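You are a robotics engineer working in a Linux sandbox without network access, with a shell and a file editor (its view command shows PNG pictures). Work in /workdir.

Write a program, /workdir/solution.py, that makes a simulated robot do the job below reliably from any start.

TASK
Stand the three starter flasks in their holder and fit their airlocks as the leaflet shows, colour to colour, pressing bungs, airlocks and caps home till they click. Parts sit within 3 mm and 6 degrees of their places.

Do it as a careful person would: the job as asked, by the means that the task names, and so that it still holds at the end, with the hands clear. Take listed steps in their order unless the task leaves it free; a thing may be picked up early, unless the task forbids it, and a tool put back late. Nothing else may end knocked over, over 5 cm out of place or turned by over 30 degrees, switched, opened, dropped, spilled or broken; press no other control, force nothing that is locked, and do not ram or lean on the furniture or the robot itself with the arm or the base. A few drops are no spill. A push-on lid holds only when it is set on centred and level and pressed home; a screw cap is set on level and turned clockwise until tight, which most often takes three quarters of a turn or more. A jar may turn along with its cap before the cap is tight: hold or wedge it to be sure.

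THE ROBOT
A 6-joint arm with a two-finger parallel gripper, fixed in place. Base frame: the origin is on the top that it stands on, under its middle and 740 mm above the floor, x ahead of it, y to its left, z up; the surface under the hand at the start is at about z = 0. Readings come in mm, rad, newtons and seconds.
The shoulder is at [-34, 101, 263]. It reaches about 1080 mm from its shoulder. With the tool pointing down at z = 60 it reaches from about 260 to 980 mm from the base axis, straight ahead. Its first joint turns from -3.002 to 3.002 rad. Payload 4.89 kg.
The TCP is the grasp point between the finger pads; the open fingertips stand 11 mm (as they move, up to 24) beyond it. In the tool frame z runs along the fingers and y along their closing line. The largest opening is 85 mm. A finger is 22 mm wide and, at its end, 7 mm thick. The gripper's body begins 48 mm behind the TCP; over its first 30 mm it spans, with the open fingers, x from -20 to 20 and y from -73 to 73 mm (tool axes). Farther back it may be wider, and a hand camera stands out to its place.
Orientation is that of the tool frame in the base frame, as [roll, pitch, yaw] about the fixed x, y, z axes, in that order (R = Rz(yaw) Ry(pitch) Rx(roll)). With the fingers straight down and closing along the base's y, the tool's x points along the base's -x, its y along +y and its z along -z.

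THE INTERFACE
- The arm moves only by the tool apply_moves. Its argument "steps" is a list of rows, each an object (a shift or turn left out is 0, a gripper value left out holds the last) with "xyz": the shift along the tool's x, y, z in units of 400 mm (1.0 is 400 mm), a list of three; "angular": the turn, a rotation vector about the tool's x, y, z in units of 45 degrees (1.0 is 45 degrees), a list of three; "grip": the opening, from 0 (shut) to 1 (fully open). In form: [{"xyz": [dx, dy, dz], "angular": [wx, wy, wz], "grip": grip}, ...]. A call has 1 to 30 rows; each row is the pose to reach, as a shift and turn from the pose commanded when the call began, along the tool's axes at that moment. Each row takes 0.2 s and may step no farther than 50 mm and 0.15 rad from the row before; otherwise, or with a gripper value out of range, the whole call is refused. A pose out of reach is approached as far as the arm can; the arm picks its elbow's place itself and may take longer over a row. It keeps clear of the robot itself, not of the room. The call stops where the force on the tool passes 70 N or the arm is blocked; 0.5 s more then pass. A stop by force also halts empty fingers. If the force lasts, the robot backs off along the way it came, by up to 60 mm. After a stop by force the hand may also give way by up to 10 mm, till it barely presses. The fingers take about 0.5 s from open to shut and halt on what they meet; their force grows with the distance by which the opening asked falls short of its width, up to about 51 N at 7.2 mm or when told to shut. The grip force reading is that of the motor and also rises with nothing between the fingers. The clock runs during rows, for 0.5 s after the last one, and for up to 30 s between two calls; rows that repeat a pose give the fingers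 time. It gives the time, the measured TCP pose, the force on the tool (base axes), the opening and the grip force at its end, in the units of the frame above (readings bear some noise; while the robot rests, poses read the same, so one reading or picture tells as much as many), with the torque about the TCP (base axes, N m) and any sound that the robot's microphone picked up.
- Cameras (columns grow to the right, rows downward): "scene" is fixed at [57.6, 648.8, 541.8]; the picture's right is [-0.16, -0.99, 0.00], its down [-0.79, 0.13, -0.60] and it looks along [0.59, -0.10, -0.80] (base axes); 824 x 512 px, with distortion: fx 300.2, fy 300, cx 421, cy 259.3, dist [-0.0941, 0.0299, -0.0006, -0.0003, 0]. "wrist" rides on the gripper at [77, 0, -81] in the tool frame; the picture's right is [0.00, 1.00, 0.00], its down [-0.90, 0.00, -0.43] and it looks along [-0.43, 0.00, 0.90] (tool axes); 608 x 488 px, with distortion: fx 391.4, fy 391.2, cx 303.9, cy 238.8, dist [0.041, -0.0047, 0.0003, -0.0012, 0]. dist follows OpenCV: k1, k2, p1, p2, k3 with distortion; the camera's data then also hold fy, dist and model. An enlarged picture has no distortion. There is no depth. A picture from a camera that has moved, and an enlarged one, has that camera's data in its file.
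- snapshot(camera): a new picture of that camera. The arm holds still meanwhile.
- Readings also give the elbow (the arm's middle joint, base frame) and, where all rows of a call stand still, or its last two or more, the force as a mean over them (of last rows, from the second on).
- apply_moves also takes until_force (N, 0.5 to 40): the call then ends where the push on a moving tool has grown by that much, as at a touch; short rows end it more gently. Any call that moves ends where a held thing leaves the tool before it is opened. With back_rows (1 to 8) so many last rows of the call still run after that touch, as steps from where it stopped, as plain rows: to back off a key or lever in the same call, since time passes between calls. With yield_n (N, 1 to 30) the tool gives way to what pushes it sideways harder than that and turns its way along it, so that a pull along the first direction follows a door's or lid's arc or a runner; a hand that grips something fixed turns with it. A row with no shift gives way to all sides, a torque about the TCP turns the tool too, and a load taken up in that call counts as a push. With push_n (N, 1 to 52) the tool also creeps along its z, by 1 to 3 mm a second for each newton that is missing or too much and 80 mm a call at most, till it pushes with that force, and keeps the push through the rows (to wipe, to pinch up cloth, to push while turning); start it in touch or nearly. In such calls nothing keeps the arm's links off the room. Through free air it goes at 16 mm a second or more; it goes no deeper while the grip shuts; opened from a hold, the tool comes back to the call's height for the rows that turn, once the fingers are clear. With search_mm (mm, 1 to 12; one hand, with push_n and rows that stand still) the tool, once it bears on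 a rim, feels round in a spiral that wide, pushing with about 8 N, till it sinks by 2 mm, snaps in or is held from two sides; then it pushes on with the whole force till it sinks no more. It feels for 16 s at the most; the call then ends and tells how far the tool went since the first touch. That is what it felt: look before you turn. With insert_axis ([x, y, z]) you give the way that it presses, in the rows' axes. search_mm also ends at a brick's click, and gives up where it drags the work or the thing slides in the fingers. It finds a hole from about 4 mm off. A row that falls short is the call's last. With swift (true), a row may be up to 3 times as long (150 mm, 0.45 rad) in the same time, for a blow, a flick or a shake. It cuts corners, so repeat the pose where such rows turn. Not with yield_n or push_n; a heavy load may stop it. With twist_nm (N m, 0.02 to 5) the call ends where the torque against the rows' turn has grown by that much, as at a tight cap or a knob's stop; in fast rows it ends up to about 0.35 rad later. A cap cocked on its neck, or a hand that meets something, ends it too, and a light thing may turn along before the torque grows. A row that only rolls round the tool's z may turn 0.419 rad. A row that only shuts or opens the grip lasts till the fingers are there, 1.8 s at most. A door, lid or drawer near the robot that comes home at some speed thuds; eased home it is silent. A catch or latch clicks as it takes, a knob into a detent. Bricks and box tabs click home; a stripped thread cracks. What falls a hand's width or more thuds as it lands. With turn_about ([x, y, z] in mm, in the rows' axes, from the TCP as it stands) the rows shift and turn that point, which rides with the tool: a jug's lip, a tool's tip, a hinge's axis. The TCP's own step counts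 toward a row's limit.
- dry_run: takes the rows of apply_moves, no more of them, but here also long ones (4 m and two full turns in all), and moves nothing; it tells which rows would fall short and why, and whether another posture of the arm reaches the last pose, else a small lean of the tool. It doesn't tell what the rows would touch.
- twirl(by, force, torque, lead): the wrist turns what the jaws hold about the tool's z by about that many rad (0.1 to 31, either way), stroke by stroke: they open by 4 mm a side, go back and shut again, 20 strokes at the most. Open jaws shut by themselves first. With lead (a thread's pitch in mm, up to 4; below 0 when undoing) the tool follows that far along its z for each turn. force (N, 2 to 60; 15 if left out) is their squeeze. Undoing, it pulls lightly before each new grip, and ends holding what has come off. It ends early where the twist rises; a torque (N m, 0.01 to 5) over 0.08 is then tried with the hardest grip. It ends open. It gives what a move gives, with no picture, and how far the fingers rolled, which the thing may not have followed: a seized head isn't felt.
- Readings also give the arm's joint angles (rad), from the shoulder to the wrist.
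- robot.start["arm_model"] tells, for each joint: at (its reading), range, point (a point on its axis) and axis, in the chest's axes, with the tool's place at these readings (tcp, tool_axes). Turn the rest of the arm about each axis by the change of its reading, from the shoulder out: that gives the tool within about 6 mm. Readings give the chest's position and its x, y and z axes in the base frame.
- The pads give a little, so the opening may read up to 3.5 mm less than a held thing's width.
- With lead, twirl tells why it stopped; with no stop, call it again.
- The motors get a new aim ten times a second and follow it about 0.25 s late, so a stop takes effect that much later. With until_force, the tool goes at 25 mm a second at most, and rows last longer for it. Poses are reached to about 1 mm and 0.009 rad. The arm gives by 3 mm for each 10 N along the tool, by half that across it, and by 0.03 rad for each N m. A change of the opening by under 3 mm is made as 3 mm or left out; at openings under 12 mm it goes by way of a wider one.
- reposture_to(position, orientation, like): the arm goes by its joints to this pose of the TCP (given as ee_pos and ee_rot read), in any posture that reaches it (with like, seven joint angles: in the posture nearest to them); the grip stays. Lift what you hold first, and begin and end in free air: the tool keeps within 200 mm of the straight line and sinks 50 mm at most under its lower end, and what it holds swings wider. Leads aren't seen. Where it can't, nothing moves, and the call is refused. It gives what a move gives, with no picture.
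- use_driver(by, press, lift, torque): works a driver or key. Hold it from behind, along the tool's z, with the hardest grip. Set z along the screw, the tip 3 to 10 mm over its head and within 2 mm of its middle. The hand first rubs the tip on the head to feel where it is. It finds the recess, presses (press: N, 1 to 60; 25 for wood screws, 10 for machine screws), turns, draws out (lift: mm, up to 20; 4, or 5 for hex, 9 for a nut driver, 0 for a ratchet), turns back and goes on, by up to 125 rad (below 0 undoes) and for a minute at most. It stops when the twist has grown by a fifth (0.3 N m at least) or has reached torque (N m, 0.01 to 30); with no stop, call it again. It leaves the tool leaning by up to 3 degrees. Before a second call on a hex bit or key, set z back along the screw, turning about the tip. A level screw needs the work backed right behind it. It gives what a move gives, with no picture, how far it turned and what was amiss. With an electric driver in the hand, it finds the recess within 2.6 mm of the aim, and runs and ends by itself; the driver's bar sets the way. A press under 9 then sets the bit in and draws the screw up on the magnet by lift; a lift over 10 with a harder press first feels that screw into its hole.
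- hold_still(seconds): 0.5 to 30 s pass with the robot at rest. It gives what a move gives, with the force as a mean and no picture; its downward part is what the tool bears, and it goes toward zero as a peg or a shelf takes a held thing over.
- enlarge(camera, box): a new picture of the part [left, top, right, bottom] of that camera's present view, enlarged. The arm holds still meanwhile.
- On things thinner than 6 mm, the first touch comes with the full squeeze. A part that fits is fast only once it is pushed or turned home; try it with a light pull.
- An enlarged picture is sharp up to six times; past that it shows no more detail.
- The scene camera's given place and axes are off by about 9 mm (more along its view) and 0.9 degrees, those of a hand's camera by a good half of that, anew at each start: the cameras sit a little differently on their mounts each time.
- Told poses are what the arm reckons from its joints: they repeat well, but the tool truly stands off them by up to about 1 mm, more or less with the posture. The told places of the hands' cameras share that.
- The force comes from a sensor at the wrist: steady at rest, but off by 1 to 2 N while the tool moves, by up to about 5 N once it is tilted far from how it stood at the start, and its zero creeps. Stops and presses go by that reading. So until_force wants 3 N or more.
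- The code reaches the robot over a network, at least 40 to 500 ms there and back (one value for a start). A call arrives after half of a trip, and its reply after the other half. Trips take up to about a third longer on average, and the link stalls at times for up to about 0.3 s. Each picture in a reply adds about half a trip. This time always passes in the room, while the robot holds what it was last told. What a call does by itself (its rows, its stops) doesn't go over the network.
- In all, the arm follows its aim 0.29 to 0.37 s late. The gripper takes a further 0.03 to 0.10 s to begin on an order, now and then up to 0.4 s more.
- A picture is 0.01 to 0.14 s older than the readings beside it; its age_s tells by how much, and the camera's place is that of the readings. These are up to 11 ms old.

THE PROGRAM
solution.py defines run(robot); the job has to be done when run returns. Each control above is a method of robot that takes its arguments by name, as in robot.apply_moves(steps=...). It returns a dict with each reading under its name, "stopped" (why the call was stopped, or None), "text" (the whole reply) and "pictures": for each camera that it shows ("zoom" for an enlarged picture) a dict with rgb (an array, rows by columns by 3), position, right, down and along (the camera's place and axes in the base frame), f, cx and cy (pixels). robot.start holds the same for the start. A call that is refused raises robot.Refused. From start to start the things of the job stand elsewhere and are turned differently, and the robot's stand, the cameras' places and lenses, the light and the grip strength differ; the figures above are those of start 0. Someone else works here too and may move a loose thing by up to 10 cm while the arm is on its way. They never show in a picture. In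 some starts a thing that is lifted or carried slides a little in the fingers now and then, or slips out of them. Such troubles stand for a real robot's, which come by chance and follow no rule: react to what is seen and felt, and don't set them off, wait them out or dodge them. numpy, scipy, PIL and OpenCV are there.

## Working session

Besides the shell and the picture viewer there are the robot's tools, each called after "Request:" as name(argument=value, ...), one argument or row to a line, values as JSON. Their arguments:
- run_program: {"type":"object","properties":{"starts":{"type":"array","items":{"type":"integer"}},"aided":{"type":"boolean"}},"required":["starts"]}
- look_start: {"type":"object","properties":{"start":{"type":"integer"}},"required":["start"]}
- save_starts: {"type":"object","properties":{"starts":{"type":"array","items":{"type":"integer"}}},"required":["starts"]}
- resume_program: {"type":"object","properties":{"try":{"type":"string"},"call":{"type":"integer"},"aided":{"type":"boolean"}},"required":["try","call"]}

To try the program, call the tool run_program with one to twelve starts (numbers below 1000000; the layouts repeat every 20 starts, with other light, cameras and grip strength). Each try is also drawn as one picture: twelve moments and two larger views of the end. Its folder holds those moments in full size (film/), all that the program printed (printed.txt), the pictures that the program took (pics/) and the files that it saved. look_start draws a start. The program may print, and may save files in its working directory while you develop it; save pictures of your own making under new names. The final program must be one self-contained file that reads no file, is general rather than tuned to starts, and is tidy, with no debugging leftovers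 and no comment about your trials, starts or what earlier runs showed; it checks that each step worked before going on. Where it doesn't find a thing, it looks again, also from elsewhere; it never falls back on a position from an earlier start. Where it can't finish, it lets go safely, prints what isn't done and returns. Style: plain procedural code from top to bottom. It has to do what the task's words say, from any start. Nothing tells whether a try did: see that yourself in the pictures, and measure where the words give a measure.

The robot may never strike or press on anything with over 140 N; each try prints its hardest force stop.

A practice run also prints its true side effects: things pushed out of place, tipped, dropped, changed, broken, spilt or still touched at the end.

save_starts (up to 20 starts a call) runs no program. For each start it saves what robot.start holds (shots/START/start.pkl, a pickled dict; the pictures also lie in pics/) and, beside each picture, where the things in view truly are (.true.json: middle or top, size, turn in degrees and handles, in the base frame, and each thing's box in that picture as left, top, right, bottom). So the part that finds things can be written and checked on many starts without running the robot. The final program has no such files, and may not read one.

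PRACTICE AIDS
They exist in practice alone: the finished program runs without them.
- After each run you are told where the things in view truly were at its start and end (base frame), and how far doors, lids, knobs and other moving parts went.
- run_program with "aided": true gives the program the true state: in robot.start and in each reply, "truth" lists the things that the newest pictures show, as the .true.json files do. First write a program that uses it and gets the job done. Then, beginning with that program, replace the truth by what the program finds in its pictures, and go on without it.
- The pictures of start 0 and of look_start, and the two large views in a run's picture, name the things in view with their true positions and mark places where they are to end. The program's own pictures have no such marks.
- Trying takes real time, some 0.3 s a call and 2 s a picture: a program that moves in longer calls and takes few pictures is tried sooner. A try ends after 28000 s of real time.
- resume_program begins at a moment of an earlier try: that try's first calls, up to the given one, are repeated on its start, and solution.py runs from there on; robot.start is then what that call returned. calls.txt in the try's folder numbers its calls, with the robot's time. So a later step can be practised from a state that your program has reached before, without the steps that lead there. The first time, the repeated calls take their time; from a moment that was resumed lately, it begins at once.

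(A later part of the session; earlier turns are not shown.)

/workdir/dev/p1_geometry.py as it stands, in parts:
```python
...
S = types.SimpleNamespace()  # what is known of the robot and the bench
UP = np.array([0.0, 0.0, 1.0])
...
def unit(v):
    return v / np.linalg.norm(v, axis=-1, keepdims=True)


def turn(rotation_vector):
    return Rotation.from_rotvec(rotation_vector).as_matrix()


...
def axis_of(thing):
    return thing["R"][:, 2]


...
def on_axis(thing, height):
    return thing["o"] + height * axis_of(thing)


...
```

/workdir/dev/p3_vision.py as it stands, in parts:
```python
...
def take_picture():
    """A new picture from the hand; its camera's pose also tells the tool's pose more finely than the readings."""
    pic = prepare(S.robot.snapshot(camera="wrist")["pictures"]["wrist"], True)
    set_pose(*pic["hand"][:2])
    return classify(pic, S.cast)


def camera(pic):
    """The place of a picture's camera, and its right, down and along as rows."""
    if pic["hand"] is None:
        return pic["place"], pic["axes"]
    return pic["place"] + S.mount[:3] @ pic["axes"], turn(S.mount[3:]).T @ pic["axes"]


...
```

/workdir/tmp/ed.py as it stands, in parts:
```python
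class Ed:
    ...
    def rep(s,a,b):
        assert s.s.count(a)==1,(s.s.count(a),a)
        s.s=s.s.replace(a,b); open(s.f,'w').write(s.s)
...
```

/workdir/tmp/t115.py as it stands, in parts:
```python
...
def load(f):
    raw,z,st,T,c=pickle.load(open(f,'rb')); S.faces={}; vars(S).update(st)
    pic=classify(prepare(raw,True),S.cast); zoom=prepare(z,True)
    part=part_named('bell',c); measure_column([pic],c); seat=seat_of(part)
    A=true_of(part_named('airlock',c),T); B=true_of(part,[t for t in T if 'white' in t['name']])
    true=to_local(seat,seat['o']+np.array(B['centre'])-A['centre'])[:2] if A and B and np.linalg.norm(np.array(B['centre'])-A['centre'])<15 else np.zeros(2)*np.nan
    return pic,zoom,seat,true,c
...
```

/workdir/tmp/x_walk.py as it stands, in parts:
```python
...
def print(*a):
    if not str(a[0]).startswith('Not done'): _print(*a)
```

```bash
cd /workdir; cat dev/p4_plan.py; cat tmp/lib.py; cat tmp/t213.py; cat tmp/x_drop.py
```

```text
# ---------------------------------------------------------------- planning

STEPS = ("flask", "bung", "airlock", "bell", "cap")
SEATS = {"flask": 0.0, "bung": 120.0, "airlock": 124.0, "bell": 158.0, "cap": 209.0}  # over the flask's bottom
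# Ways to hold a part: (its width there, the lowest height that the fingertips reach, how far they reach past its axis,
# the hand's leans from that axis in degrees, a drawback).
HOLDS = {
    "flask": [(35, 113, 14, (0, 15, 30, 45), 0)],
    "bung": [(38, 22, 0, (0, 12, 24, 36), 0), (38, 22, 5, (50, 65, 80), 20)],
    "airlock": [(33.5, 52, 9, (45, 60, 75, 90), 0), (33.5, 66, 9, (45, 60, 75, 90), 8), (33.5, 38, 9, (60, 75, 90), 8),
                (33.5, 76, 0, (0, 20), 0), (33.5, 44, 9, (105, 120, 135), 20), (33.5, 58, 4, (60, 75, 90, 105, 120), 25)],
    "bell": [(21.5, 33, 0, (0,), 0), (21.5, 32, 0, (12,), 12), (21.5, 30, 0, (24, 36), 12), (21.5, 29, 3.5, (50, 65), 30)],
    "cap": [(41, 1.5, 0, (0, 12, 24, 36), 0), (41, 1.5, 5, (50, 65), 20)],
}
# Further ways, only to draw a part out of a corner or in from the edge of the arm's reach, or to turn it over.
MAKESHIFT_HOLDS = {
    "flask": [(35, 113, 7, (45, 53, 60), 10), (35, 101, 9, (75, 90, 105, 120), 30), (59, 60, 9, (75, 90, 105), 70),
              (35, 116, -5, (60,), 90), (35, 116, -11, (60,), 120)],
    "bung": [(29, 6, 5, (90, 105, 120, 135), 30)],
    "airlock": [(33.5, 82, 9, (60, 75, 90, 105), 45), (33.5, 82, 4, (60, 75, 90, 105), 55), (8.5, 2, 5, (75, 90, 105), 60)],
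    "bell": [(21.5, 22, 3.5, (50, 65), 10), (21.5, 12, 5, (75, 90, 105, 120, 135), 30)],
    "cap": [(41, -15, 7, (120, 135), 30)],
}
# The flasks are a tight fit. In the middle pocket one comes to rest leaning: (shift, turn) in the holder's axes.
POCKET_FIT = {"red": ((0, 0.7, 0), (0, 0, 0)), "yellow": ((-1.8, -1.7, 2.8), (-0.058, 0.061, 0)),
              "blue": ((0, 0, 0), (0, 0, 0))}
STAND_OFF, HOVER = 70.0, 46.0
ONE_FINGER = 30.0  # the opening at which one finger goes into an airlock and the other stays outside


def part_named(kind, colour):
    return next(part for part in S.parts if (part["kind"], part["colour"]) == (kind, colour))


def column(colour):
    return [thing for thing in known_things() if thing["colour"] == colour and thing["state"] == "fitted"]


def seat_of(part):
    """The part as it is to end: in or on its flask once that stands, and else where that flask is to stand."""
    base = part_named("flask", part["colour"])
    if base["state"] != "fitted":
        shift, twist = POCKET_FIT[part["colour"]]
        base = {"o": to_world(S.holder, np.add(shift, (pocket_x(part["colour"]), 0, POCKET_FLOOR))),
                "R": S.holder["R"] @ turn(twist)}
    return dict(part, o=on_axis(base, SEATS[part["kind"]]), R=base["R"], state="fitted", drawback=0)


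def release_pose(grasp, goal):
    """Where a part is let go. The fingers don't fit into an airlock, so a bell is let go from the rim's height:
    plumb over its seat, and a little uphill of that where the airlock leans."""
    if goal["kind"] == "bell" and goal["state"] == "fitted":
        rim = SEATS["airlock"] + CONES["airlock"][-1][2] - SEATS["bell"]
        return dict(goal, o=goal["o"] + (rim + 2 - grasp["lowest"]) * unit(UP - 0.4 * axis_of(goal)))
    return goal


def grasps_for(part, holds):
    """The part's pose in the tool's axes, for each way to hold it."""
    grasps = []
    for hold in holds:
        width, lowest, past, leans, drawback = hold
        for lean in np.radians(np.union1d(leans, np.negative(leans))):
            R = turn([0, np.pi + lean, 0])
            x = 6 * np.sign(lean) * (past < 7)
            height = lowest + past * abs(np.cos(lean)) + (11 - abs(x)) * abs(np.sin(lean))
            grip = np.array([x, 0, fingertip(width) - past])
            cost = drawback + (0 if part["kind"] == "airlock" else 15 * abs(lean))
            grasps.append(dict(part, o=grip - height * R[:, 2], R=R, lowest=lowest, height=height, width=width, cost=cost,
                               firm=hold in HOLDS[part["kind"]]))
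    return sorted(grasps, key=lambda grasp: grasp["cost"])


def end_grasps(part):
    """The same for taking a short part that lies on its side by its two ends."""
    length = length_of(part)
    return [dict(part, o=np.array([x, side * length / 2, fingertip(length) - 7]), R=turn([side * np.pi / 2, 0, 0]),
                 lowest=0, height=length / 2, width=length, cost=70, firm=False)
            for x in (0, -6, 6) for side in (-1, 1) if length < 60 and abs(axis_of(part)[2]) < 0.5]


def hand_pose(pose, grasp, spins=0.0):
    """The tool's pose that brings a grasped part to a pose, turned about its own axis by each of the spins."""
    R = pose["R"] @ turn(np.multiply.outer(spins, UP)) @ grasp["R"].T
    return pose["o"] - R @ grasp["o"], R


def crowding(p, R, opening, held, touching, least):
    """For rows of tool poses: a cost that grows near things and near the joints' limits; infinite if too near."""
    q = joints_for(p, R)
    cost, valid = np.full(len(q), np.inf), in_range(q)
    if valid.any():
        q = q[valid]
        fingers, rest = clearance(q, opening, held, touching)
        cramp = np.maximum(0.25 - np.minimum(q - JOINT_LOW, JOINT_HIGH - q), 0).sum(1)
        cost[valid] = (np.interp(fingers - least, (-2, 0, 6), (70, 18, 0), left=np.inf)
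                       + np.interp(rest, (3, 7, 28), (70, 21, 0), left=np.inf)
                       + np.interp(elbow_room(q), (0, 14), (40, 0), left=np.inf) + 60 * cramp)
    return cost


def way_up(pose):
    """The way in which a part is lifted from a pose: along its axis or plumb, and away from the robot's plate."""
    out = axis_of(pose) if pose["state"] == "fitted" or is_upright(pose) else UP
    points = to_world(pose, skin(pose))
    gaps = (points - np.clip(points, *PLATE)) * (1, 1, 0)
    if pose["state"] == "loose" and gaps.any() and np.linalg.norm(gaps, axis=1).min() < 22:
        return unit(out + unit(gaps.mean(0)))
    return out


def plan_reach(part, pose, grasp, spins=np.arange(48) * np.pi / 24):
    """The best way for the hand to be at a part's pose: free to come or go empty, and free to go or come loaded."""
    fitted = pose["state"] == "fitted"
    touching = [part] + (column(part["colour"]) if fitted else [])
    supports = touching + [S.holder] + S.fixtures
    out, width = way_up(pose), grasp["width"]
    p, R = hand_pose(pose, grasp, spins)
    cost = 8 * angle_between(R[..., 2], -UP) + crowding(p, R, width, None, touching, 2)
    if fitted and part["kind"] == "flask":  # it will be turned either way in its pocket
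        cost = np.max([np.roll(cost, k) for k in range(-2, 3)], 0)
    least, i = -2, cost.argmin()
    if pose is part and np.isfinite(cost[i]):  # it may stay as close to things as it is now
        least = min(least, clearance(joints_for(p[i:i + 1], R[i:i + 1]), width, grasp, supports)[0][0] - 2)
    for height in (HOVER, HOVER / 2, 8):
        live = np.isfinite(cost)
        if not live.any():
            return None
        cost[live] += crowding(p[live] + height * out, R[live], width, grasp, supports, least) / 3
    live = np.isfinite(cost)
    p, R, spins, cost = p[live], R[live], spins[live], cost[live]
    best = None
    for spare, rise, drawback in ((18, 0, 0), (18, 1, 4), (9, 0, 14), (9, 1, 18), (5.5, 0, 45)):
        if len(p) and (best is None or best["cost"] > cost.min() + drawback):
            away = STAND_OFF * unit(rise * UP - R[..., 2])
            total = cost + drawback + np.max([crowding(p + share * away, R, width + spare, None, touching, 2)
                                              for share in (0, 0.15, 0.35, 0.6, 1)], 0)
            detours = np.linalg.norm((joints_for(p, R) - joints_for(S.aim_p, S.aim_R)) * JOINT_LEVER, axis=1)
            i = np.argmin(total + detours / 250)
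            if total[i] < (np.inf if best is None else best["cost"]):
                best = {"cost": total[i], "spin": spins[i], "away": away[i], "out": out, "opening": width + spare}
    return best


def plan_move(part, goals, least=np.inf):
    """The best (grasp, way to pick the part up, goal) for taking it to one of the goals, or None if none costs less."""
    best = None
    makeshift = goals[0]["state"] == "loose" and (part["kind"] in ("flask", "airlock") or not is_upright(part))
    holds = HOLDS[part["kind"]] + MAKESHIFT_HOLDS[part["kind"]] * makeshift
    for grasp in grasps_for(part, holds) + end_grasps(part) * makeshift:
        pick = plan_reach(part, part, grasp) if grasp["cost"] < least else None
        for goal in goals:
            cost = np.inf if pick is None else grasp["cost"] + pick["cost"] + goal["drawback"]
            place = plan_reach(part, release_pose(grasp, goal), grasp) if cost < least else None
            if place is not None and cost + place["cost"] < least:
                best, least = (grasp, pick, goal), cost + place["cost"]
    return best


def plan_push(flask, shift):
    """The best way to shift a flask with the shut fingers' tips, just above the holder: the tool's last pose, the
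    direction of the push and the way off."""
    goal = dict(flask, o=flask["o"] + shift, R=np.array([unit(shift), np.cross(UP, unit(shift)), UP]).T)
    best = (np.inf,)
    for lean, roll, spin in itertools.product((0.35, 0.6, 0.85), (0, np.pi / 2, -np.pi / 2), 0.45 * np.arange(-2, 3)):
        axes, edge = turn([0, np.pi - lean, 0]) @ turn(roll * UP), 7 if roll else 11
        height = HOLDER_TOP - POCKET_FLOOR + 5 + 2 * edge * np.sin(lean)
        touch = np.array([-np.interp(height, (10, 59.5), (42.2, 29.2)), 0, height])
        tcp = touch - turn([0, np.pi - lean, 0]) @ (-edge, 0, fingertip(0))
        push = dict(flask, o=-tcp @ axes, R=axes.T, width=0)
        way = plan_reach(flask, goal, push, np.array([spin]))
        if way is not None and (cost := way["cost"] + height + 40 * abs(spin)) < best[0]:
            best = cost, *hand_pose(goal, push, spin), turn(spin * UP) @ unit(shift), way["away"]
    if len(best) == 1:
        raise Trouble("there is no room to centre it")
    return best[1:]


def plan_walk(bell, shift, uphill):
    """The tool's pose that sets the edge of one fingertip on a bell in its airlock, as nearly along a shift as can be.

    The hand leans as little as its reach allows. If it can, it takes the bell by its uphill or downhill side, as asked."""
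    seat = seat_of(bell)
    axis = axis_of(seat)
    start = dict(seat, o=seat["o"] - shift / 2, R=np.array([unit(shift), np.cross(axis, unit(shift)), axis]).T)
    flips = (np.pi, 0) if (np.cross(axis, shift)[2] > 0) == uphill else (0, np.pi)
    for (lean, aside), flip, spin in itertools.product(((0.05, 4.3), (0.25, 2), (0.42, 0.5)), flips, (0, 0.45, 0.9)):
        R = turn([0, np.pi, 0]) @ turn([-lean, 0, 0])
        edge = np.array([0, ONE_FINGER / 2, fingertip(ONE_FINGER)])
        touch = dict(bell, o=edge + R @ (0, aside, -length_of(bell)), R=R, width=ONE_FINGER)
        way = plan_reach(bell, start, touch, flip + np.array([spin, -spin]))
        if way is not None:
            return hand_pose(start, touch, way["spin"])
    raise Trouble("there is no room to centre it")


def free_spots(part):
    """Poses on the bare table at which a part is easy to take and out of the way."""
    grid = to_world(S.holder, grid_of((-400, -240), (400, 300), 0, 20.0)).reshape(-1, 3)
    others = [thing for thing in known_things() if thing is not part] + [seat_of(f) for f in S.parts if f["kind"] == "flask"]
    room = np.min([distance_to(thing, grid + z * UP) for thing in others for z in (10, 100)], 0)
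    reach = np.linalg.norm(grid[:, :2], axis=1)
    cost = (4 * np.maximum(110 - room, 0) + 2 * np.maximum(abs(reach - 560) - 120, 0)
            + 0.1 * np.linalg.norm(grid - part["o"], axis=1))
    kind, standing, lying = part["kind"], [], []
    for _ in range(3):
        place = grid[cost.argmin()]
        cost[np.linalg.norm(grid - place, axis=1) < 90] = np.inf
        standing.append(dict(part, o=place, R=np.eye(3), state="loose", drawback=0))
        lying.append(dict(part, o=place + LYING[kind][1] * UP + length_of(part) / 2 * unit(place), state="loose", flat=True,
                          R=align(UP, rising(-unit(place), LYING[kind][0])), drawback=0 if kind == "airlock" else 60 + 60 * part["moves"]))
    return lying if kind == "airlock" else standing + lying * (not is_upright(part))


def is_in_the_way(part):
    """Whether a loose part lies where a flask is to stand, or would be hard to take once the flasks stand there."""
    points = to_world(part, skin(part))
    flasks = [other for other in S.parts if other["kind"] == "flask" and other["state"] != "fitted" and other is not part]
    if not flasks or distance_to(S.holder, points).min() > 45:
        return False
    if any(distance_to(seat_of(flask), points).min() < 8 for flask in flasks):
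        return True
    earlier = [other for other in S.parts if STEPS.index(other["kind"]) < STEPS.index(part["kind"])]
    present = [dict(other) for other in earlier]
    for other in earlier:
        other.update(seat_of(other))
    plan = plan_move(part, [seat_of(part)])
    for other, state in zip(earlier, present):
        other.update(state)
    return bool(earlier) and (plan is None or plan[0]["cost"] + plan[1]["cost"] > 45)
import sys,time,pickle,os
os.chdir('/workdir')
for f in ('p1_geometry','p2_motion','p3_vision','p4_plan','p5_job'): exec(compile(open(f'dev/{f}.py').read(),f'dev/{f}.py','exec'))
np.set_printoptions(precision=2,suppress=True,linewidth=200)
def reset():
    S.camera_place=np.array([76.9,-.05,-80.2]); S.camera_axes=np.array([[0,1,0],[-.9027,0,-.4303],[-.4303,0,.9027]])
    S.doubt=0; S.held=S.grasp=None; S.clicked=False; S.opening=85.
    S.fixtures, S.parts, S.faces, S.keep_out = [], [], {}, BENCH_GEAR + UNSEEN
    S.mount, S.mount_slack, S.cast = np.zeros(6), 7.0, np.zeros((2,2))
    S.random = np.random.default_rng(0)
PAL=np.array([(0,0,255),(0,255,255),(255,80,0),(255,255,255),(0,120,0),(200,0,200),(0,255,0)],np.uint8)
def overlay(pic,things=None,k=1):
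    numbers,faces,looks=draw(pic,known_things() if things is None else things)
    L=cv2.resize(looks[numbers].astype(np.uint8),None,fx=k,fy=k,interpolation=0)
    im=cv2.resize(np.clip(pic['rgb'][:,:,::-1],0,255).astype(np.uint8),None,fx=k,fy=k,interpolation=cv2.INTER_CUBIC)
    e=(cv2.morphologyEx(L,cv2.MORPH_GRADIENT,np.ones((2,2)))>0)
    im[e]=(0,255,0)
    return im
def maps_im(pic):
    return np.clip(pic['maps'][...,:4]@PAL[:4].astype(np.float32)+0.25*pic['rgb'][:,:,::-1],0,255).astype(np.uint8)
def mont(ims,n,path='tmp/a.png',size=None):
    ims=[cv2.resize(i,size) if size else i for i in ims]
    while len(ims)%n: ims.append(np.zeros_like(ims[0]))
    cv2.imwrite(path,np.vstack([np.hstack(ims[i:i+n]) for i in range(0,len(ims),n)]))
S.doubt=0
NAMES={'flask':'taped flask','bung':'bung','airlock':'banded airlock','bell':'bell','cap':'dust cap'}
def true_of(part,T):
    c=[t for t in T if NAMES[part['kind']] in t['name'] and (part['kind']=='bell' or part['colour'] in t['name'])]
    return min(c,key=lambda t:np.linalg.norm(t['centre']-middle_of(part))) if c else None
def from_truth(T):
    out={}
    for t in T:
        for k,n in NAMES.items():
            if n in t['name'] and (k!='bell' or 'white' in t['name']):
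                c=t['name'].split()[0]; c='red' if c=='white' else c
                if k=='airlock':
                    if t['tilt']!=90 or t['centre'][2]!=17: continue
                    a=level(np.radians(t['yaw']-90))
                else:
                    if t['tilt']>0: continue
                    a=UP
                p=new_thing(k,c,np.array(t['centre'])-a*OUTLINE[k][0][-1]/2,align(UP,a)); p['flat']=True
                out[(t['name'],tuple(t['centre']))]=p
    return list(out.values())
def load_run(run):
    reset(); L=pickle.load(open(f'runs/{run}/log.pkl','rb')); pics=[]; T=[]
    for tag,raw,S.p,S.R,S.width,tr in L:
        pics.append(prepare(raw,tag!='scene')); T+=tr or []
    fit,S.holder=find_holder(pics[:1]); pics=pics[2:]
    grid=to_world(S.holder,grid_of((-380,-300),(400,180),0,10.))
    S.cast=np.median(top_view(pics,[chroma(p) for p in pics],grid).reshape(-1,2),0)-TABLE_CHROMA
    for p in pics: classify(p,S.cast)
    o=S.holder['o']
    fit,S.holder=find_holder(pics,o[:2]-260,o[:2]+260,4.)
    adjust(pics,[on_table(S.holder)],(14,10,6,3,2),True); S.mount_slack=2
    return pics,T
def load_pic(run,call):
    raw,st,T=pickle.load(open(f'runs/{run}/log/p{call:04d}.pkl','rb'))
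    S.faces={}; vars(S).update(st); S.cast=np.broadcast_to(S.cast,(2,2))
    return classify(prepare(raw,True),S.cast),T
def crop(im,pic,P,half,k):
    c=(project(pic,P)*k).astype(int); h=int(half*k)
    im=cv2.copyMakeBorder(im,h,h,h,h,cv2.BORDER_CONSTANT)
    c=np.clip(c,0,np.array(im.shape[1::-1])-2*h)
    return im[c[1]:c[1]+2*h,c[0]:c[0]+2*h]
def rgb_im(pic,k=1): return cv2.resize(np.clip(pic['rgb'][:,:,::-1],0,255).astype(np.uint8),None,fx=k,fy=k,interpolation=cv2.INTER_CUBIC)
def fine_overlay(pic,things,k=4,reach=None):
    im=rgb_im(pic,k)
    for thing,look,outline,pts in outlines(pic,things):
        cv2.polylines(im,[np.round(((outline+0.5)*k-0.5)*16).astype(np.int32)],True,(0,255,0) if look<BARE else (0,140,0),1,cv2.LINE_AA,4)
    if reach:
        pts,n,off=find_edges(pic,draw(pic,known_things()),things,reach)
        for p in project(pic,pts)+n*off[:,None]: cv2.circle(im,tuple(np.round(((p+0.5)*k-0.5)*16).astype(int).tolist()),24,(255,0,255),-1,cv2.LINE_AA,4)
    return im
def load_zoom(run,call):
    raw,st,T=pickle.load(open(f'runs/{run}/log/z{call:04d}.pkl','rb'))
    S.faces={}; vars(S).update(st); S.cast=np.broadcast_to(S.cast,(2,2))
    return raw,T
exec(open('/workdir/tmp/lib.py').read())
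cv2.setNumThreads(1)
rows=pickle.load(open('tmp/loads.pkl','rb'))
rng=np.random.default_rng(1)
good=[r for r in rows if int(r[0][:3])>=99 and r[8] and r[9]==1 and np.linalg.norm(r[3])<3.2 and abs(r[6])<2]
sel=[]
for k,n in (('airlock',110),('bung',40),('cap',40),('bell',40),('flask',40)):
    c=[r for r in good if r[2]==k]; sel+=[c[i] for i in rng.permutation(len(c))[:n]]
sel=[sel[i] for i in rng.permutation(len(sel))][int(sys.argv[1])::2]
out=[]
for r in sel:
    pic,T=load_pic(r[0],r[1]); part=S.held; real=dict(part); true=np.array(true_of(part,T)['centre'])
    x,z=S.R[:,0],S.R[:,2]
    H={'0':(0*z,0),'d5':(-5*UP,0),'d10':(-10*UP,0),'s+':(-2*UP,.14),'s-':(-2*UP,-.14),'z+':(7*z,0),'z-':(-7*z,0)}
    for sn,s in (('0',0*z),('z+',8*z),('z-',-8*z),('d',-7*UP)):
        start=dict(real,o=real['o']-s); grip=on_axis(start,S.grasp['height']); F={}
        for hn,(h,swing) in H.items():
            pivot,twist,shift=grip+h,turn(swing*S.R[:,1]),3 if hn!='0' else 1.5
            part.update(o=pivot+twist@(start['o']-grip),R=twist@start['R'])
            n=adjust([pic],[freedom([part],pivot,S.R,(shift,.5,shift),(.005,.06 if swing else .005,.005))],(12,6,3,2))[0]
            F[hn]=(n,(middle_of(part)-true),(part['o']-real['o']))
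        out.append((r[0],r[1],r[2],sn,F,UP@S.R,unit(camera(pic)[0]-grip)@axis_of(part)))
    pickle.dump(out,open(f'tmp/slides{sys.argv[1]}.pkl','wb'))
def experiment():
    global next_part, is_in_the_way
    rng=np.random.default_rng(int(S.holder['o'][0])+SEED)
    is_in_the_way=lambda part: False
    for trial in range(COUNT):
        f=part_named('flask',COLOURS[trial%3])
        if f['state']=='lost' or f['failures']>=TRIES: continue
        f.update(state='loose',failures=0,moves=0)
        next_part=lambda: None if f['state']=='fitted' or given_up(f) else f
        try:
            pick_up(f,[seat_of(f)])
            S.grasp['origin']=dict(S.grasp['origin'],R=align(UP,level(0)))
            for _ in range(200):
                o=to_world(S.holder,(rng.uniform(-260,260),rng.uniform(-150,170),rng.uniform(75,130)))
                pose=dict(f,o=o,R=align(UP,rising(level(rng.uniform(0,6.3)),rng.uniform(0.5,1.2))),state='loose')
                way=plan_reach(f,pose,S.grasp)
                if way and way['cost']<30: break
            travel(*hand_pose(pose,S.grasp,way['spin']))
        except Trouble as t:
            say(0,'setup',t); recover(f); work(); continue
        S.held=S.grasp=None; set_opening(70); S.robot.hold_still(seconds=2); slide(S.aim_p+40*UP); f['state']='lost'
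        n=D.calls; found=[]
        D.first=None
        work()
        say(0,'DROP',trial,f['colour'],n,D.first,'->',f['state'],'failures',f['failures'],'calls',D.calls-n)
        if f['state']!='fitted' and S.held is not None: break
def on_search(out,part,*a):
    if getattr(D,'first',1) is None: D.first=err(part)[err(part).index('est'):]
wrap('search',after=on_search)
```

```bash
cd /workdir; cat > tmp/t215.py <<'E'
import pickle,numpy as np,itertools
np.set_printoptions(precision=1,suppress=True,linewidth=200)
R=pickle.load(open('tmp/slides0.pkl','rb'))+pickle.load(open('tmp/slides1.pkl','rb'))
print(len(R))
def ev(bz,bd=0.92,bs=0.77,kinds=None,cond=None):
    out={}
    for run,call,kind,sn,F,up,ca in R:
        neck=kind=='flask' and ca>0.9
        B={'0':1,'d5':0 if neck else bd,'d10':0 if neck else bd,'s+':bs,'s-':bs,'z+':0 if neck else bz[0],'z-':0 if neck else bz[1]}
        h=max(F,key=lambda h:B[h]*(F[h][0]+20))
        e=F[h][2]
        out.setdefault((kind,sn),[]).append(np.linalg.norm(e))
    return out
for bz in ((0,0),(0,0.92),(0.92,0.92),(0.85,0.85),(0.8,.8),(0,0.85)):
    o=ev(bz); print(bz)
    for kind in ('airlock','bung','cap','bell','flask'):
        print('  ',kind,' '.join(f"{sn}: {np.mean(np.array(o[kind,sn])>2.5)*100:3.0f}%/{np.mean(np.array(o[kind,sn])>6)*100:3.0f}%" for sn in ('0','z+','z-','d')))
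E
python tmp/t215.py
```

```text
1080
(0, 0)
   airlock 0:   4%/  0% z+:  28%/ 21% z-:   4%/  2% d:   3%/  0%
   bung 0:   0%/  0% z+:   0%/  0% z-:  20%/ 20% d:   0%/  0%
   cap 0:   0%/  0% z+:  18%/  0% z-:  20%/  5% d:  15%/  0%
   bell 0:   2%/  0% z+:  10%/  0% z-:  35%/ 25% d:  12%/  0%
   flask 0:   0%/  0% z+:  38%/  2% z-:  22%/  2% d:  25%/  2%
(0, 0.92)
   airlock 0:   4%/  0% z+:  28%/ 21% z-:   3%/  1% d:   3%/  0%
   bung 0:   0%/  0% z+:   0%/  0% z-:   0%/  0% d:   0%/  0%
   cap 0:   0%/  0% z+:  18%/  0% z-:  20%/  5% d:  15%/  0%
   bell 0:   2%/  0% z+:  10%/  0% z-:   2%/  0% d:  12%/  0%
   flask 0:   0%/  0% z+:  38%/  2% z-:  22%/  2% d:  25%/  2%
(0.92, 0.92)
   airlock 0:   4%/  0% z+:   4%/  0% z-:   3%/  1% d:   3%/  0%
   bung 0:   0%/  0% z+:   0%/  0% z-:   0%/  0% d:   0%/  0%
   cap 0:   0%/  0% z+:  18%/  0% z-:  20%/  5% d:  15%/  0%
   bell 0:   2%/  0% z+:   8%/  0% z-:   2%/  0% d:  12%/  0%
   flask 0:   0%/  0% z+:  38%/  2% z-:  22%/  2% d:  25%/  2%
(0.85, 0.85)
   airlock 0:   4%/  0% z+:   4%/  0% z-:   3%/  1% d:   3%/  0%
   bung 0:   0%/  0% z+:   0%/  0% z-:   0%/  0% d:   0%/  0%
   cap 0:   0%/  0% z+:  18%/  0% z-:  20%/  5% d:  15%/  0%
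   bell 0:   2%/  0% z+:   8%/  0% z-:   2%/  0% d:  12%/  0%
   flask 0:   0%/  0% z+:  38%/  2% z-:  22%/  2% d:  25%/  2%
(0.8, 0.8)
   airlock 0:   4%/  0% z+:   5%/  1% z-:   3%/  1% d:   3%/  0%
   bung 0:   0%/  0% z+:   0%/  0% z-:   0%/  0% d:   0%/  0%
   cap 0:   0%/  0% z+:  18%/  0% z-:  20%/  5% d:  15%/  0%
   bell 0:   2%/  0% z+:  10%/  0% z-:   2%/  0% d:  12%/  0%
   flask 0:   0%/  0% z+:  38%/  2% z-:  22%/  2% d:  25%/  2%
(0, 0.85)
   airlock 0:   4%/  0% z+:  28%/ 21% z-:   3%/  1% d:   3%/  0%
   bung 0:   0%/  0% z+:   0%/  0% z-:   0%/  0% d:   0%/  0%
   cap 0:   0%/  0% z+:  18%/  0% z-:  20%/  5% d:  15%/  0%
   bell 0:   2%/  0% z+:  10%/  0% z-:   2%/  0% d:  12%/  0%
   flask 0:   0%/  0% z+:  38%/  2% z-:  22%/  2% d:  25%/  2%
```

```bash
cd /workdir; cat > tmp/e1.py <<'E'
import sys; sys.path.insert(0,'/workdir/tmp')
from ed import Ed
e=Ed('p5_job')
e.rep('''    That it has slid down or swung between the fingers is believed only where this fits the picture clearly better."""
    pics, start, grip = [take_picture()], dict(part), on_axis(part, S.grasp["height"])
    down_the_neck = part["kind"] == "flask" and unit(camera(pics[0])[0] - grip) @ axis_of(part) > 0.9  # shows no height
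    slid, swung = 0 if down_the_neck else 0.92, 0.95 if S.grasp["tries"] > 1 else 0.77
    fits = []
    for drop, swing, belief in ((0, 0, 1), (5, 0, slid), (10, 0, slid), (2, 0.14, swung), (2, -0.14, swung)):
        pivot, twist, shift = grip - drop * UP, turn(swing * S.R[:, 1]), 3 if drop else 1.5
''','''    That it has slid or swung between the fingers is believed only where this fits the picture clearly better."""
    pics, start, grip = [take_picture()], dict(part), on_axis(part, S.grasp["height"])
    guesses = [(0 * UP, 0, 1)] + [(-2 * UP, swing, 0.95 if S.grasp["tries"] > 1 else 0.77) for swing in (0.14, -0.14)]
    if part["kind"] != "flask" or unit(camera(pics[0])[0] - grip) @ axis_of(part) < 0.9:  # down a neck no height shows
        guesses += [(-drop * UP, 0, 0.92) for drop in (5, 10)] + [(depth * S.R[:, 2], 0, 0.85) for depth in (7, -7)]
    fits = []
    for slip, swing, belief in guesses:
        pivot, twist, shift = grip + slip, turn(swing * S.R[:, 1]), 3 if slip.any() else 1.5
''')
E
python tmp/e1.py; cat tmp/ed.py; cat dev/p2_motion.py | sed -n 120,203p; cat dev/dev.py
```

```text
class Ed:
    def __init__(s,f): s.f='/workdir/dev/'+f+'.py'; s.s=open(s.f).read()
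    def rep(s,a,b):
        assert s.s.count(a)==1,(s.s.count(a),a)
        s.s=s.s.replace(a,b); open(s.f,'w').write(s.s)
    def between(s,a,b,new):
        i=s.s.index(a); j=s.s.index(b,i) if b else len(s.s)
        s.s=s.s[:i]+new+s.s[j:]; open(s.f,'w').write(s.s)
        for (a, b), free in checked.items():
            if not free:
                cost[a, b] = cost[b, a] = 0
        for _ in range(150):
            before = dijkstra(cost, indices=0, return_predecessors=True)[1]
            if before[1] < 0:
                break
            path = [1]
            while path[0] != 0:
                path.insert(0, before[path[0]])
            for a, b in zip(path, path[1:]):
                if (a, b) not in checked:
                    checked[a, b] = is_free(a, b)
                if not checked[a, b]:
                    cost[a, b] = cost[b, a] = 0
                    break
            else:
                return nodes[path]
    return None


def take_working_posture():
    """Swing an arm that stands in another posture, as with its wrist turned over, off the wall and bring it round there."""
    ahead, away = arm_axes(S.joints[None])[1][0] - SHOULDER, to_world(S.holder, (0, -150, 0)) - SHOULDER
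    swing = np.arctan2(np.cross(ahead, away)[2], ahead[:2] @ away[:2])
    _, points, axes = arm_axes(S.joints + np.linspace(0, swing, int(abs(swing) / 0.05) + 2)[:, None] * (1, 0, 0, 0, 0, 0))
    send(list(zip(points, axes)))
    q = np.array([np.arctan2(away[1], away[0]) - 0.27, 0, np.pi / 2, np.pi / 2, np.pi / 2, 0])
    _, (p,), (R,) = arm_axes(q[None])
    try:
        note(S.robot.reposture_to(position=p.tolist(), orientation=Rotation.from_matrix(R).as_euler("xyz").tolist(),
                                  like=np.insert(q, 2, 0).tolist()))
    except S.robot.Refused as refusal:
        raise Trouble(f"the arm could not take its working posture ({refusal})")
    S.aim_p, S.aim_R = S.p, S.R


def travel(p, R):
    """Take the tool to a pose in free air, round whatever is in the way."""
    if abs(S.joints - joints_for(S.p, S.R)).max() > 1:
        take_working_posture()
    route = find_route(joints_for(S.aim_p, S.aim_R), joints_for(p, R))
    if route is None:
        raise Trouble("no free way for the arm")
    poses = []
    for a, b in zip(route, route[1:]):
        _, points, axes = arm_axes(np.linspace(a, b, 41))
        shifts = np.linalg.norm(np.diff(points, axis=0), axis=1) / ROW_MM
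        turns = np.linalg.norm(turn_vector(axes[1:] @ axes[:-1].transpose(0, 2, 1)), axis=1) / ROW_RAD
        effort = np.r_[0, np.cumsum(np.maximum(shifts, turns) + 1e-6)]
        shares = np.interp(np.linspace(0, effort[-1], int(effort[-1] * 1.02) + 2)[1:], effort, np.linspace(0, 1, 41))
        _, points, axes = arm_axes(a + shares[:, None] * (b - a))
        poses += list(zip(points, axes)) + [(points[-1], axes[-1])]
    if not send(poses[:-1]):
        raise Trouble(f"the arm was stopped on its way ({S.reply['stopped'] or 'out of reach'})")
    if np.linalg.norm(S.p - S.aim_p) > 5 or np.linalg.norm(turn_vector(S.R @ S.aim_R.T)) > 0.03:
        S.aim_p, S.aim_R = S.p, S.R


def viewpoint(target, distance, away_from=(), along=None):
    """A tool pose that shows the target to the hand's camera: not from the given directions, and from steeply above
    or else as nearly along a line as can be."""
    tilts, bearings, rolls = np.meshgrid(np.radians([4, 14, 24, 34, 44, 54]), np.arange(12) * np.pi / 6,
                                         np.arange(12) * np.pi / 6)
    tilts, bearings, rolls = tilts.ravel(), bearings.ravel(), rolls.ravel()
    outward = np.stack([np.sin(tilts) * np.cos(bearings), np.sin(tilts) * np.sin(bearings), np.cos(tilts)], 1)
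    right = unit(np.cross(outward, np.stack([np.cos(rolls), np.sin(rolls), 0 * rolls], 1)))
    R = np.stack([right, np.cross(-outward, right), -outward], -1) @ turn([-0.1, 0, 0]) @ S.camera_axes
    p = target + distance * outward - R @ S.camera_place
    q = joints_for(p, R)
    cost = np.linalg.norm((q - joints_for(S.aim_p, S.aim_R)) * JOINT_LEVER, axis=1) + 900 * tilts
    if along is not None:
        cost += 3000 * np.arccos(np.minimum(abs(outward @ along), 1))
    for direction in away_from:
        cost += 3000 * np.maximum(0.55 - angle_between(outward, direction), 0)
    possible = in_range(q) & (elbow_room(q) > 8)
    order = [i for i in np.argsort(cost) if possible[i]]
    for i in order[:300]:
        sight = target + np.arange(70, distance, 15)[:, None] * outward[i]
        blocked = any(distance_to(thing, sight).min() < 12 < distance_to(thing, target)
                      for thing in known_things() if thing is not S.held)
        if not blocked and np.all(travel_slack(q[i:i + 1]) >= (8, 0, 0, 0)):
            return p[i], R[i]
    raise Trouble("no place to look from")


# ================================================================ development hooks (not part of the final program)
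import pickle, time, os, copy
np.set_printoptions(precision=1, suppress=True, linewidth=200)
D = types.SimpleNamespace(calls=0, truth=[], n=0, verbose=VERBOSE)
NAMES = {'flask': 'taped flask', 'bung': 'bung', 'airlock': 'banded airlock', 'bell': 'white airlock bell', 'cap': 'dust cap'}

class Proxy:
    def __init__(self, robot): self.r = robot; self.start = robot.start; self.Refused = robot.Refused
    def __getattr__(self, name):
        def call(**kw):
            D.calls += 1
            reply = getattr(self.r, name)(**kw)
            if reply.get('truth') and name == 'snapshot': D.truth = reply['truth']
            if name == 'snapshot': D.raw = reply['pictures'].get('wrist')
            if 'leant' in reply.get('text', ''): say(0, '  LEANT', D.calls, [l for l in reply['text'].split('\n') if 'leant' in l])
            return reply
        return call

def state():
    return copy.deepcopy({k: v for k, v in vars(S).items() if k not in ('robot', 'reply', 'faces')})

def true_of(part):
    c = [t for t in D.truth if NAMES[part['kind']] in t['name'] and (part['kind'] == 'bell' or part['colour'] in t['name'])]
    return min(c, key=lambda t: np.linalg.norm(t['centre'] - middle_of(part))) if c else None

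def err(part):
    t = true_of(part)
    a = axis_of(part)
    return f"[{name_of(part)} est {middle_of(part)} tilt {np.degrees(np.arccos(np.clip(a[2], -1, 1))):.1f}" + (f" err {middle_of(part) - t['centre']} true tilt {t['tilt']} z {t['foot_top_z']}]" if t else "]")

def wrap(name, before=None, after=None):
    old = globals()[name]
    def new(*a, **k):
        if before: before(*a, **k)
        out = old(*a, **k)
        if after: after(out, *a, **k)
        return out
    globals()[name] = new

def say(level, *a):
    text = ' '.join(str(x) for x in a)
    if level <= D.verbose: print(text)
    with open('full.txt', 'a') as f: f.write(text + '\n')

def on_picture(pic):
    D.n += 1
    os.makedirs('log', exist_ok=True)
    pickle.dump((D.raw, state(), D.truth), open(f'log/p{D.calls:04d}.pkl', 'wb'))

def checkpoint(tag):
    def f(part, *a):
        os.makedirs('log', exist_ok=True)
        pickle.dump(state(), open(f'log/c{D.calls:04d}.pkl', 'wb'))
        say(1, f"== {tag} {name_of(part)} {part['colour']} call {D.calls} t {S.reply['time']} cpu {time.process_time():.0f}")
    return f

def on_send(ok, poses, **k):
    extra = f" h {S.held['o']}" if S.held is not None else ''
    say(3, f"    {D.calls} t{S.reply['time']} n{len(poses)} {k or ''} p {S.p} off {S.p - S.aim_p} F {S.force} T {np.array(S.reply['torque']).round(2).tolist()} w {S.width}{extra} {S.reply.get('heard') or ''} {(S.reply['stopped'] or '')[:60]}")

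def on_plan(plan, part, goals, *a):
    if plan is None: say(2, '  plan: none for', name_of(part)); return
    g, pick, goal = plan
    say(2, f"  plan {name_of(part)}: lean {np.degrees(np.arctan2(-g['R'][0, 2], -g['R'][2, 2])):.0f} lowest {g['lowest']} cost {g['cost']:.0f}+{pick['cost']:.0f} open {pick['opening']} away {pick['away']}")

wrap('take_picture', after=on_picture)
wrap('fit', before=checkpoint('fit'), after=lambda out, part: say(1, '  done', 'clicked' if S.clicked else 'NO CLICK', err(part)))
wrap('move_aside', before=checkpoint('aside'), after=lambda out, part: say(1, '  done', err(part)))
wrap('send', after=on_send)
wrap('plan_move', after=on_plan)
wrap('look_again', after=lambda out, part, *a: say(2, f'  look {D.calls}: moved {0 if out else 99}', err(part)))
wrap('look_at_load', before=lambda part, goal: setattr(D, 'g', dict(S.grasp)),
     after=lambda out, part, goal: say(2, f'  load {D.calls}: shift', on_axis(S.grasp, S.grasp['height']) - on_axis(D.g, D.g['height']), 'turn', np.degrees(turn_vector(S.grasp['R'] @ D.g['R'].T)), err(part), *[err(c) for c in column(part['colour'])[-1:]]))
wrap('survey', after=lambda out: say(1, 'survey', S.holder['o'], S.mount[:3], np.degrees(S.mount[3:]), [f['kind'] for f in S.fixtures], 'lost', [name_of(p) for p in S.parts if p['state'] == 'lost']))
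wrap('search', before=lambda part, *a: say(1, '  SEARCH', name_of(part), D.calls))

wrap('recover', before=lambda part: say(1, '  RECOVER', name_of(part), D.calls, S.p, S.width))
wrap('press_down', before=checkpoint('press'))
_run = run
def run(robot):
    robot = Proxy(robot)
    if RESUME:
        D.calls = int(RESUME[-8:-4])
        S.robot, S.faces = robot, {}
        st = pickle.load(open(RESUME, 'rb'))
        vars(S).update(st[1] if isinstance(st, tuple) else st)
        p, R = S.p, S.R
        S.reply = dict(robot.start)
        (experiment if "experiment" in globals() else lambda: (work(), finish()))()
    else:
        _run(robot)

def on_finish(out):
    for t in D.truth:
        if 'flask' in t['name']:
            c = t['name'].split()[0]
            say(0, 'END', c, 'tilt', t['tilt'], t['foot_top_z'], 'centre in holder', to_local(S.holder, np.array(t['centre'])) - (pocket_x(c), 0, 0), 'est', to_local(S.holder, middle_of(part_named('flask', c))) - (pocket_x(c), 0, 0))
    say(0, 'cpu', round(time.process_time()))
wrap('finish', after=on_finish)

def on_settle(out, seat):
    say(1, '  settled', D.calls, 'height', round(height_over(seat), 2))
wrap('settle', after=on_settle)

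def on_hang(out, part, pose):
    say(1, '  hung', D.calls - D.hang, 'calls, tilt mrad', round(1000 * angle_between(axis_of(part), axis_of(pose)), 1), 'off', part['o'] - pose['o'])
wrap('hang_bell', before=lambda *a: setattr(D, 'hang', D.calls), after=on_hang)

def on_offset(out, part):
    t, a = true_of(part), true_of(part_named('airlock', part['colour']))
    true = t and a and np.array(t['centre']) - a['centre'] - 8 * axis_of(seat_of(part))
    if getattr(D, 'walk', None) is not None and out is not None:
        off, shift, R = D.walk
        F = np.array([unit(shift), unit(np.cross(axis_of(seat_of(part)), shift))]).T
        say(1, '  WALK', part['colour'], 'from', off @ F, 'moved', (out - off) @ F, 'finger y at', round(np.degrees(np.arctan2(*(R[:, 1] @ F)))), 'F', D.force)
    D.walk = None
    say(1, '  OFFSET', part['colour'], D.calls, out, None if out is None else round(np.linalg.norm(out), 1), 'true', true)
wrap('bell_offset', after=on_offset)
wrap('walk_bell', after=lambda out, part, offset, shift, uphill: setattr(D, 'walk', (offset, shift, S.R)))
wrap('slide', before=lambda *a, **k: k.get('step') == 0.7 and setattr(D, 'force', S.force))
D.force = None

def on_flask_offset(out, flask):
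    t = true_of(flask); c = true_of(part_named('cap', flask['colour'])); b = true_of(dict(part_named('bell', flask['colour'])))
    say(1, '  FLASK', flask['colour'], D.calls, (out @ S.holder['R'])[:2], round(np.linalg.norm(out), 1), 'true', t and (to_local(S.holder, np.array(t['centre'])) - (pocket_x(flask['colour']), 0, 0))[:2], t and t['centre'], t and t['tilt'], 'bell', b and b['centre'])
wrap('flask_offset', after=on_flask_offset)
```

```bash
cd /workdir; ls runs/126*; grep -n "DROP\|search\|not found\|setup" runs/126*/full.txt | cut -c1-220 | head -80
```

```text
calls.txt
film
film.png
full.txt
log
pics
printed.txt
solution.py
35:DROP 0 red 30 est [ 473.  -231.5   70. ] tilt 0.0 err [-0.  -0.5  0. ] true tilt 0 z [0.0, 140.0]] -> fitted failures 0 calls 21
91:DROP 1 yellow 61 est [921.3  10.5  29.6] tilt 99.1 err [ 0.3  1.5 -1.4] true tilt 101 z [-28.0, 90.0]] -> fitted failures 1 calls 38
152:DROP 2 blue 109 est [ 466.5 -212.1   34.8] tilt 97.0 err [ -2.5 120.9   3.8] true tilt 101 z [-40.0, 102.0]] -> fitted failures 1 calls 42
167:setup there is no room to take it
463:DROP 4 yellow 497 est [ 628.7 -114.8   70. ] tilt 0.0 err [ 0.7 -0.8  0. ] true tilt 0 z [0.0, 140.0]] -> fitted failures 0 calls 24
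529:DROP 5 blue 543 est [ 611.3 -465.8   29. ] tilt 99.1 err [-0.7 -0.8 -1. ] true tilt 101 z [-32.0, 92.0]] -> fitted failures 1 calls 36
604:DROP 7 yellow 589 est [ 935.4 -442.6   43.4] tilt 89.1 err [ 0.4 -0.6  1.4] true tilt 91 z [-17.0, 100.0]] -> fitted failures 2 calls 50
619:setup there is no room to take it
```

```bash
cd /workdir; sed -n 92,200p runs/126*/full.txt | grep -v "^    " | cut -c1-230; cat tmp/t214.py; ls runs/126*/log | grep ^p | tr '\n' ' '
```

```text
  plan blue flask: lean -0 lowest 113 cost 0+6 open 53 away [-0. -0. 70.]
  look 101: moved 0 [blue flask est [771.2 -20.9  70. ] tilt 0.0 err [ 0.2  0.1 -0. ] true tilt 0 z [0.0, 140.0]]
  SEARCH blue flask 109
  plan: none for blue flask
  plan blue flask: lean -75 lowest 60 cost 90+30 open 77 away [-26.1   2.8  64.9]
== aside blue flask blue call 113 t 207.2 cpu 26
  plan blue flask: lean -75 lowest 60 cost 90+30 open 77 away [-26.1   2.8  64.9]
  SEARCH blue flask 115
  look 119: moved 99 [blue flask est [ 469.  -333.2   30.4] tilt 99.6 err [-0.  -0.2 -0.6] true tilt 101 z [-40.0, 102.0]]
  plan blue flask: lean -90 lowest 101 cost 54+53 open 53 away [-11.4  26.5  63.8]
  look 121: moved 0 [blue flask est [ 468.9 -332.3   30.8] tilt 102.2 err [-0.1  0.7 -0.2] true tilt 101 z [-40.0, 102.0]]
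  load 127: shift [-1.3 -0.1  0.3] turn [-0.   0.1 -0.1] [blue flask est [500.7 -37.7 113.5] tilt 0.5 err [-0.3 -0.7 -2.5] true tilt 2 z [44.0, 188.0]]
  look 132: moved 0 [blue flask est [499.6 -35.9  70. ] tilt 0.0 err [-0.4 -0.9 -0. ] true tilt 0 z [0.0, 140.0]]
  done [blue flask est [499.6 -35.9  70. ] tilt 0.0 err [-0.4 -0.9 -0. ] true tilt 0 z [0.0, 140.0]]
  plan blue flask: lean -0 lowest 113 cost 0+6 open 53 away [-0. -0. 70.]
== fit blue flask blue call 132 t 255.9 cpu 37
  plan blue flask: lean -0 lowest 113 cost 0+6 open 53 away [-0. -0. 70.]
  look 134: moved 0 [blue flask est [500.1 -34.7  70. ] tilt 0.0 err [ 0.1  0.3 -0. ] true tilt 0 z [0.0, 140.0]]
  load 140: shift [ 0.1 -0.2 -0.2] turn [ 0.1  0.  -0. ] [blue flask est [ 652.3 -257.4  122.6] tilt 0.2 err [0.3 0.6 0.6] true tilt 0 z [52.0, 193.0]]
  settled 147 height 0.13
  done NO CLICK [blue flask est [ 652.5 -257.    76. ] tilt 0.2 err [ 0.5 -0.   0. ] true tilt 0 z [6.0, 146.0]]
DROP 2 blue 109 est [ 466.5 -212.1   34.8] tilt 97.0 err [ -2.5 120.9   3.8] true tilt 101 z [-40.0, 102.0]] -> fitted failures 1 calls 42
  plan red flask: lean -0 lowest 113 cost 0+6 open 53 away [-0.   0.3 70. ]
  SEARCH red flask 153
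  look 171: moved 99 [red flask est [ 435.3 -174.7   20.7] tilt 108.7 err [-432.7   82.3  -55.3] true tilt 0 z [6.0, 146.0]]
  plan: none for red flask
setup there is no room to take it
  RECOVER red flask 171 [ 810.  -531.   325.7] 53.6
  SEARCH red flask 171
  plan: none for red flask
  plan: none for red flask
  plan: none for red cap
  plan red bung: lean -12 lowest 22 cost 3+30 open 56 away [ -1.9 -14.4  68.5]
== aside red bung red call 175 t 355.8 cpu 85
  plan red bung: lean -12 lowest 22 cost 3+30 open 56 away [ -1.9 -14.4  68.5]
  look 177: moved 0 [red bung est [ 394.5 -163.8   16. ] tilt 0.0 err [ 0.5  0.2 -0. ] true tilt 0 z [0.0, 32.0]]
  RECOVER red flask 179 [ 394.1 -165.1   52.8] 56.4
  SEARCH red flask 180
  plan: none for red flask
  plan: none for red flask
  plan red bung: lean 12 lowest 22 cost 3+170 open 56 away [14.1 -3.8 68.5]
== aside red bung red call 184 t 380.4 cpu 91
  plan red bung: lean 12 lowest 22 cost 3+170 open 56 away [14.1 -3.8 68.5]
  look 186: moved 0 [red bung est [ 395.  -163.4   16. ] tilt 0.0 err [ 1.  -0.4 -0. ] true tilt 0 z [0.0, 32.0]]
  load 192: shift [-2.1 -0.1  0.9] turn [ 0.1  0.  -0. ] [red bung est [539.3 -16.3  59.5] tilt 0.1 err [ 0.3  0.7 -0.5] true tilt 1 z [44.0, 76.0]]
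exec(open('/workdir/tmp/lib.py').read())
run=sys.argv[1]; ims=[];ms=[]
for c in map(int,sys.argv[2:]):
    pic,T=load_pic(run,c); ims.append(overlay(pic)); ms.append(maps_im(pic))
mont(ims+ms,len(ims),size=(456,366))
p0022.pkl p0032.pkl p0034.pkl p0036.pkl p0042.pkl p0051.pkl p0053.pkl p0063.pkl p0065.pkl p0067.pkl p0074.pkl p0079.pkl p0081.pkl p0087.pkl p0099.pkl p0101.pkl p0111.pkl p0113.pkl p0115.pkl p0117.pkl p0119.pkl p0121.pkl p0127.pkl p0132.pkl p0134.pkl p0140.pkl p0151.pkl p0153.pkl p0155.pkl p0157.pkl p0159.pkl p0161.pkl p0163.pkl p0165.pkl p0167.pkl p0169.pkl p0171.pkl p0173.pkl p0175.pkl p0177.pkl p0182.pkl p0184.pkl p0186.pkl p0192.pkl p0197.pkl p0199.pkl p0201.pkl p0203.pkl p0205.pkl p0207.pkl p0209.pkl p0211.pkl p0213.pkl p0215.pkl p0217.pkl p0219.pkl p0221.pkl p0223.pkl p0225.pkl p0227.pkl p0229.pkl p0231.pkl p0233.pkl p0235.pkl p0237.pkl p0239.pkl p0241.pkl p0243.pkl p0245.pkl p0247.pkl p0249.pkl p0251.pkl p0253.pkl p0255.pkl p0257.pkl p0259.pkl p0261.pkl p0263.pkl p0265.pkl p0267.pkl p0269.pkl p0271.pkl p0273.pkl p0275.pkl p0277.pkl p0279.pkl p0281.pkl p0283.pkl p0285.pkl p0287.pkl p0289.pkl p0291.pkl p0293.pkl p0295.pkl p0297.pkl p0299.pkl p0301.pkl p0303.pkl p0305.pkl p0307.pkl p0309.pkl p0311.pkl p0313.pkl p0315.pkl p0317.pkl p0319.pkl p0321.pkl p0323.pkl p0325.pkl p0327.pkl p0329.pkl p0331.pkl p0333.pkl p0335.pkl p0337.pkl p0339.pkl p0341.pkl p0343.pkl p0345.pkl p0347.pkl p0349.pkl p0351.pkl p0353.pkl p0355.pkl p0357.pkl p0359.pkl p0361.pkl p0363.pkl p0365.pkl p0367.pkl p0369.pkl p0371.pkl p0373.pkl p0375.pkl p0377.pkl p0379.pkl p0381.pkl p0383.pkl p0385.pkl p0387.pkl p0389.pkl p0391.pkl p0393.pkl p0395.pkl p0397.pkl p0399.pkl p0401.pkl p0403.pkl p0405.pkl p0407.pkl p0409.pkl p0411.pkl p0413.pkl p0415.pkl p0417.pkl p0419.pkl p0421.pkl p0423.pkl p0425.pkl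 p0427.pkl p0429.pkl p0431.pkl p0433.pkl p0435.pkl p0437.pkl p0439.pkl p0446.pkl p0448.pkl p0450.pkl p0452.pkl p0454.pkl p0456.pkl p0458.pkl p0460.pkl p0462.pkl p0464.pkl p0466.pkl p0468.pkl p0470.pkl p0472.pkl p0474.pkl p0476.pkl p0478.pkl p0480.pkl p0482.pkl p0489.pkl p0499.pkl p0501.pkl p0503.pkl p0509.pkl p0521.pkl p0523.pkl p0525.pkl p0527.pkl p0529.pkl p0531.pkl p0533.pkl p0535.pkl p0545.pkl p0547.pkl p0550.pkl p0556.pkl p0561.pkl p0563.pkl p0569.pkl p0579.pkl p0581.pkl p0591.pkl p0593.pkl p0595.pkl p0601.pkl p0606.pkl p0608.pkl p0614.pkl p0619.pkl p0621.pkl p0627.pkl p0639.pkl p0641.pkl p0643.pkl p0645.pkl p0647.pkl p0649.pkl p0651.pkl p0653.pkl p0655.pkl p0657.pkl p0659.pkl p0661.pkl p0663.pkl p0665.pkl p0667.pkl p0669.pkl p0671.pkl p0673.pkl p0675.pkl p0677.pkl p0679.pkl p0681.pkl p0683.pkl p0685.pkl p0688.pkl p0690.pkl p0692.pkl p0694.pkl p0696.pkl p0698.pkl p0700.pkl p0702.pkl p0704.pkl p0706.pkl p0708.pkl p0710.pkl p0712.pkl p0714.pkl p0716.pkl p0718.pkl p0720.pkl p0722.pkl p0724.pkl p0726.pkl p0733.pkl p0735.pkl p0738.pkl p0740.pkl p0742.pkl p0744.pkl p0746.pkl p0748.pkl p0750.pkl p0752.pkl p0754.pkl p0756.pkl p0758.pkl p0760.pkl p0762.pkl p0764.pkl p0766.pkl p0768.pkl p0770.pkl p0772.pkl p0774.pkl p0776.pkl p0778.pkl p0780.pkl p0782.pkl p0784.pkl p0786.pkl p0788.pkl p0790.pkl p0792.pkl p0794.pkl p0796.pkl p0798.pkl p0800.pkl p0802.pkl p0804.pkl p0806.pkl p0808.pkl p0810.pkl p0812.pkl p0814.pkl p0816.pkl p0818.pkl p0820.pkl p0822.pkl p0824.pkl p0826.pkl p0828.pkl p0830.pkl p0832.pkl p0834.pkl p0836.pkl p0838.pkl p0840.pkl p0842.pkl p0844.pkl p0846.pkl p0848.pkl p0850.pkl p0852.pkl p0854.pkl p0856.pkl p0858.pkl p0860.pkl p0862.pkl p0864.pkl p0866.pkl p0868.pkl p0870.pkl p0872.pkl p0874.pkl p0876.pkl p0878.pkl p0880.pkl p0882.pkl p0884.pkl p0886.pkl p0888.pkl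 p0890.pkl p0892.pkl p0894.pkl p0896.pkl p0898.pkl p0900.pkl p0902.pkl p0904.pkl p0906.pkl p0908.pkl p0910.pkl p0912.pkl p0914.pkl p0916.pkl p0918.pkl p0920.pkl p0922.pkl p0924.pkl p0926.pkl p0928.pkl p0930.pkl p0932.pkl p0934.pkl p0936.pkl p0938.pkl p0940.pkl p0942.pkl p0948.pkl p0953.pkl p0955.pkl 
```

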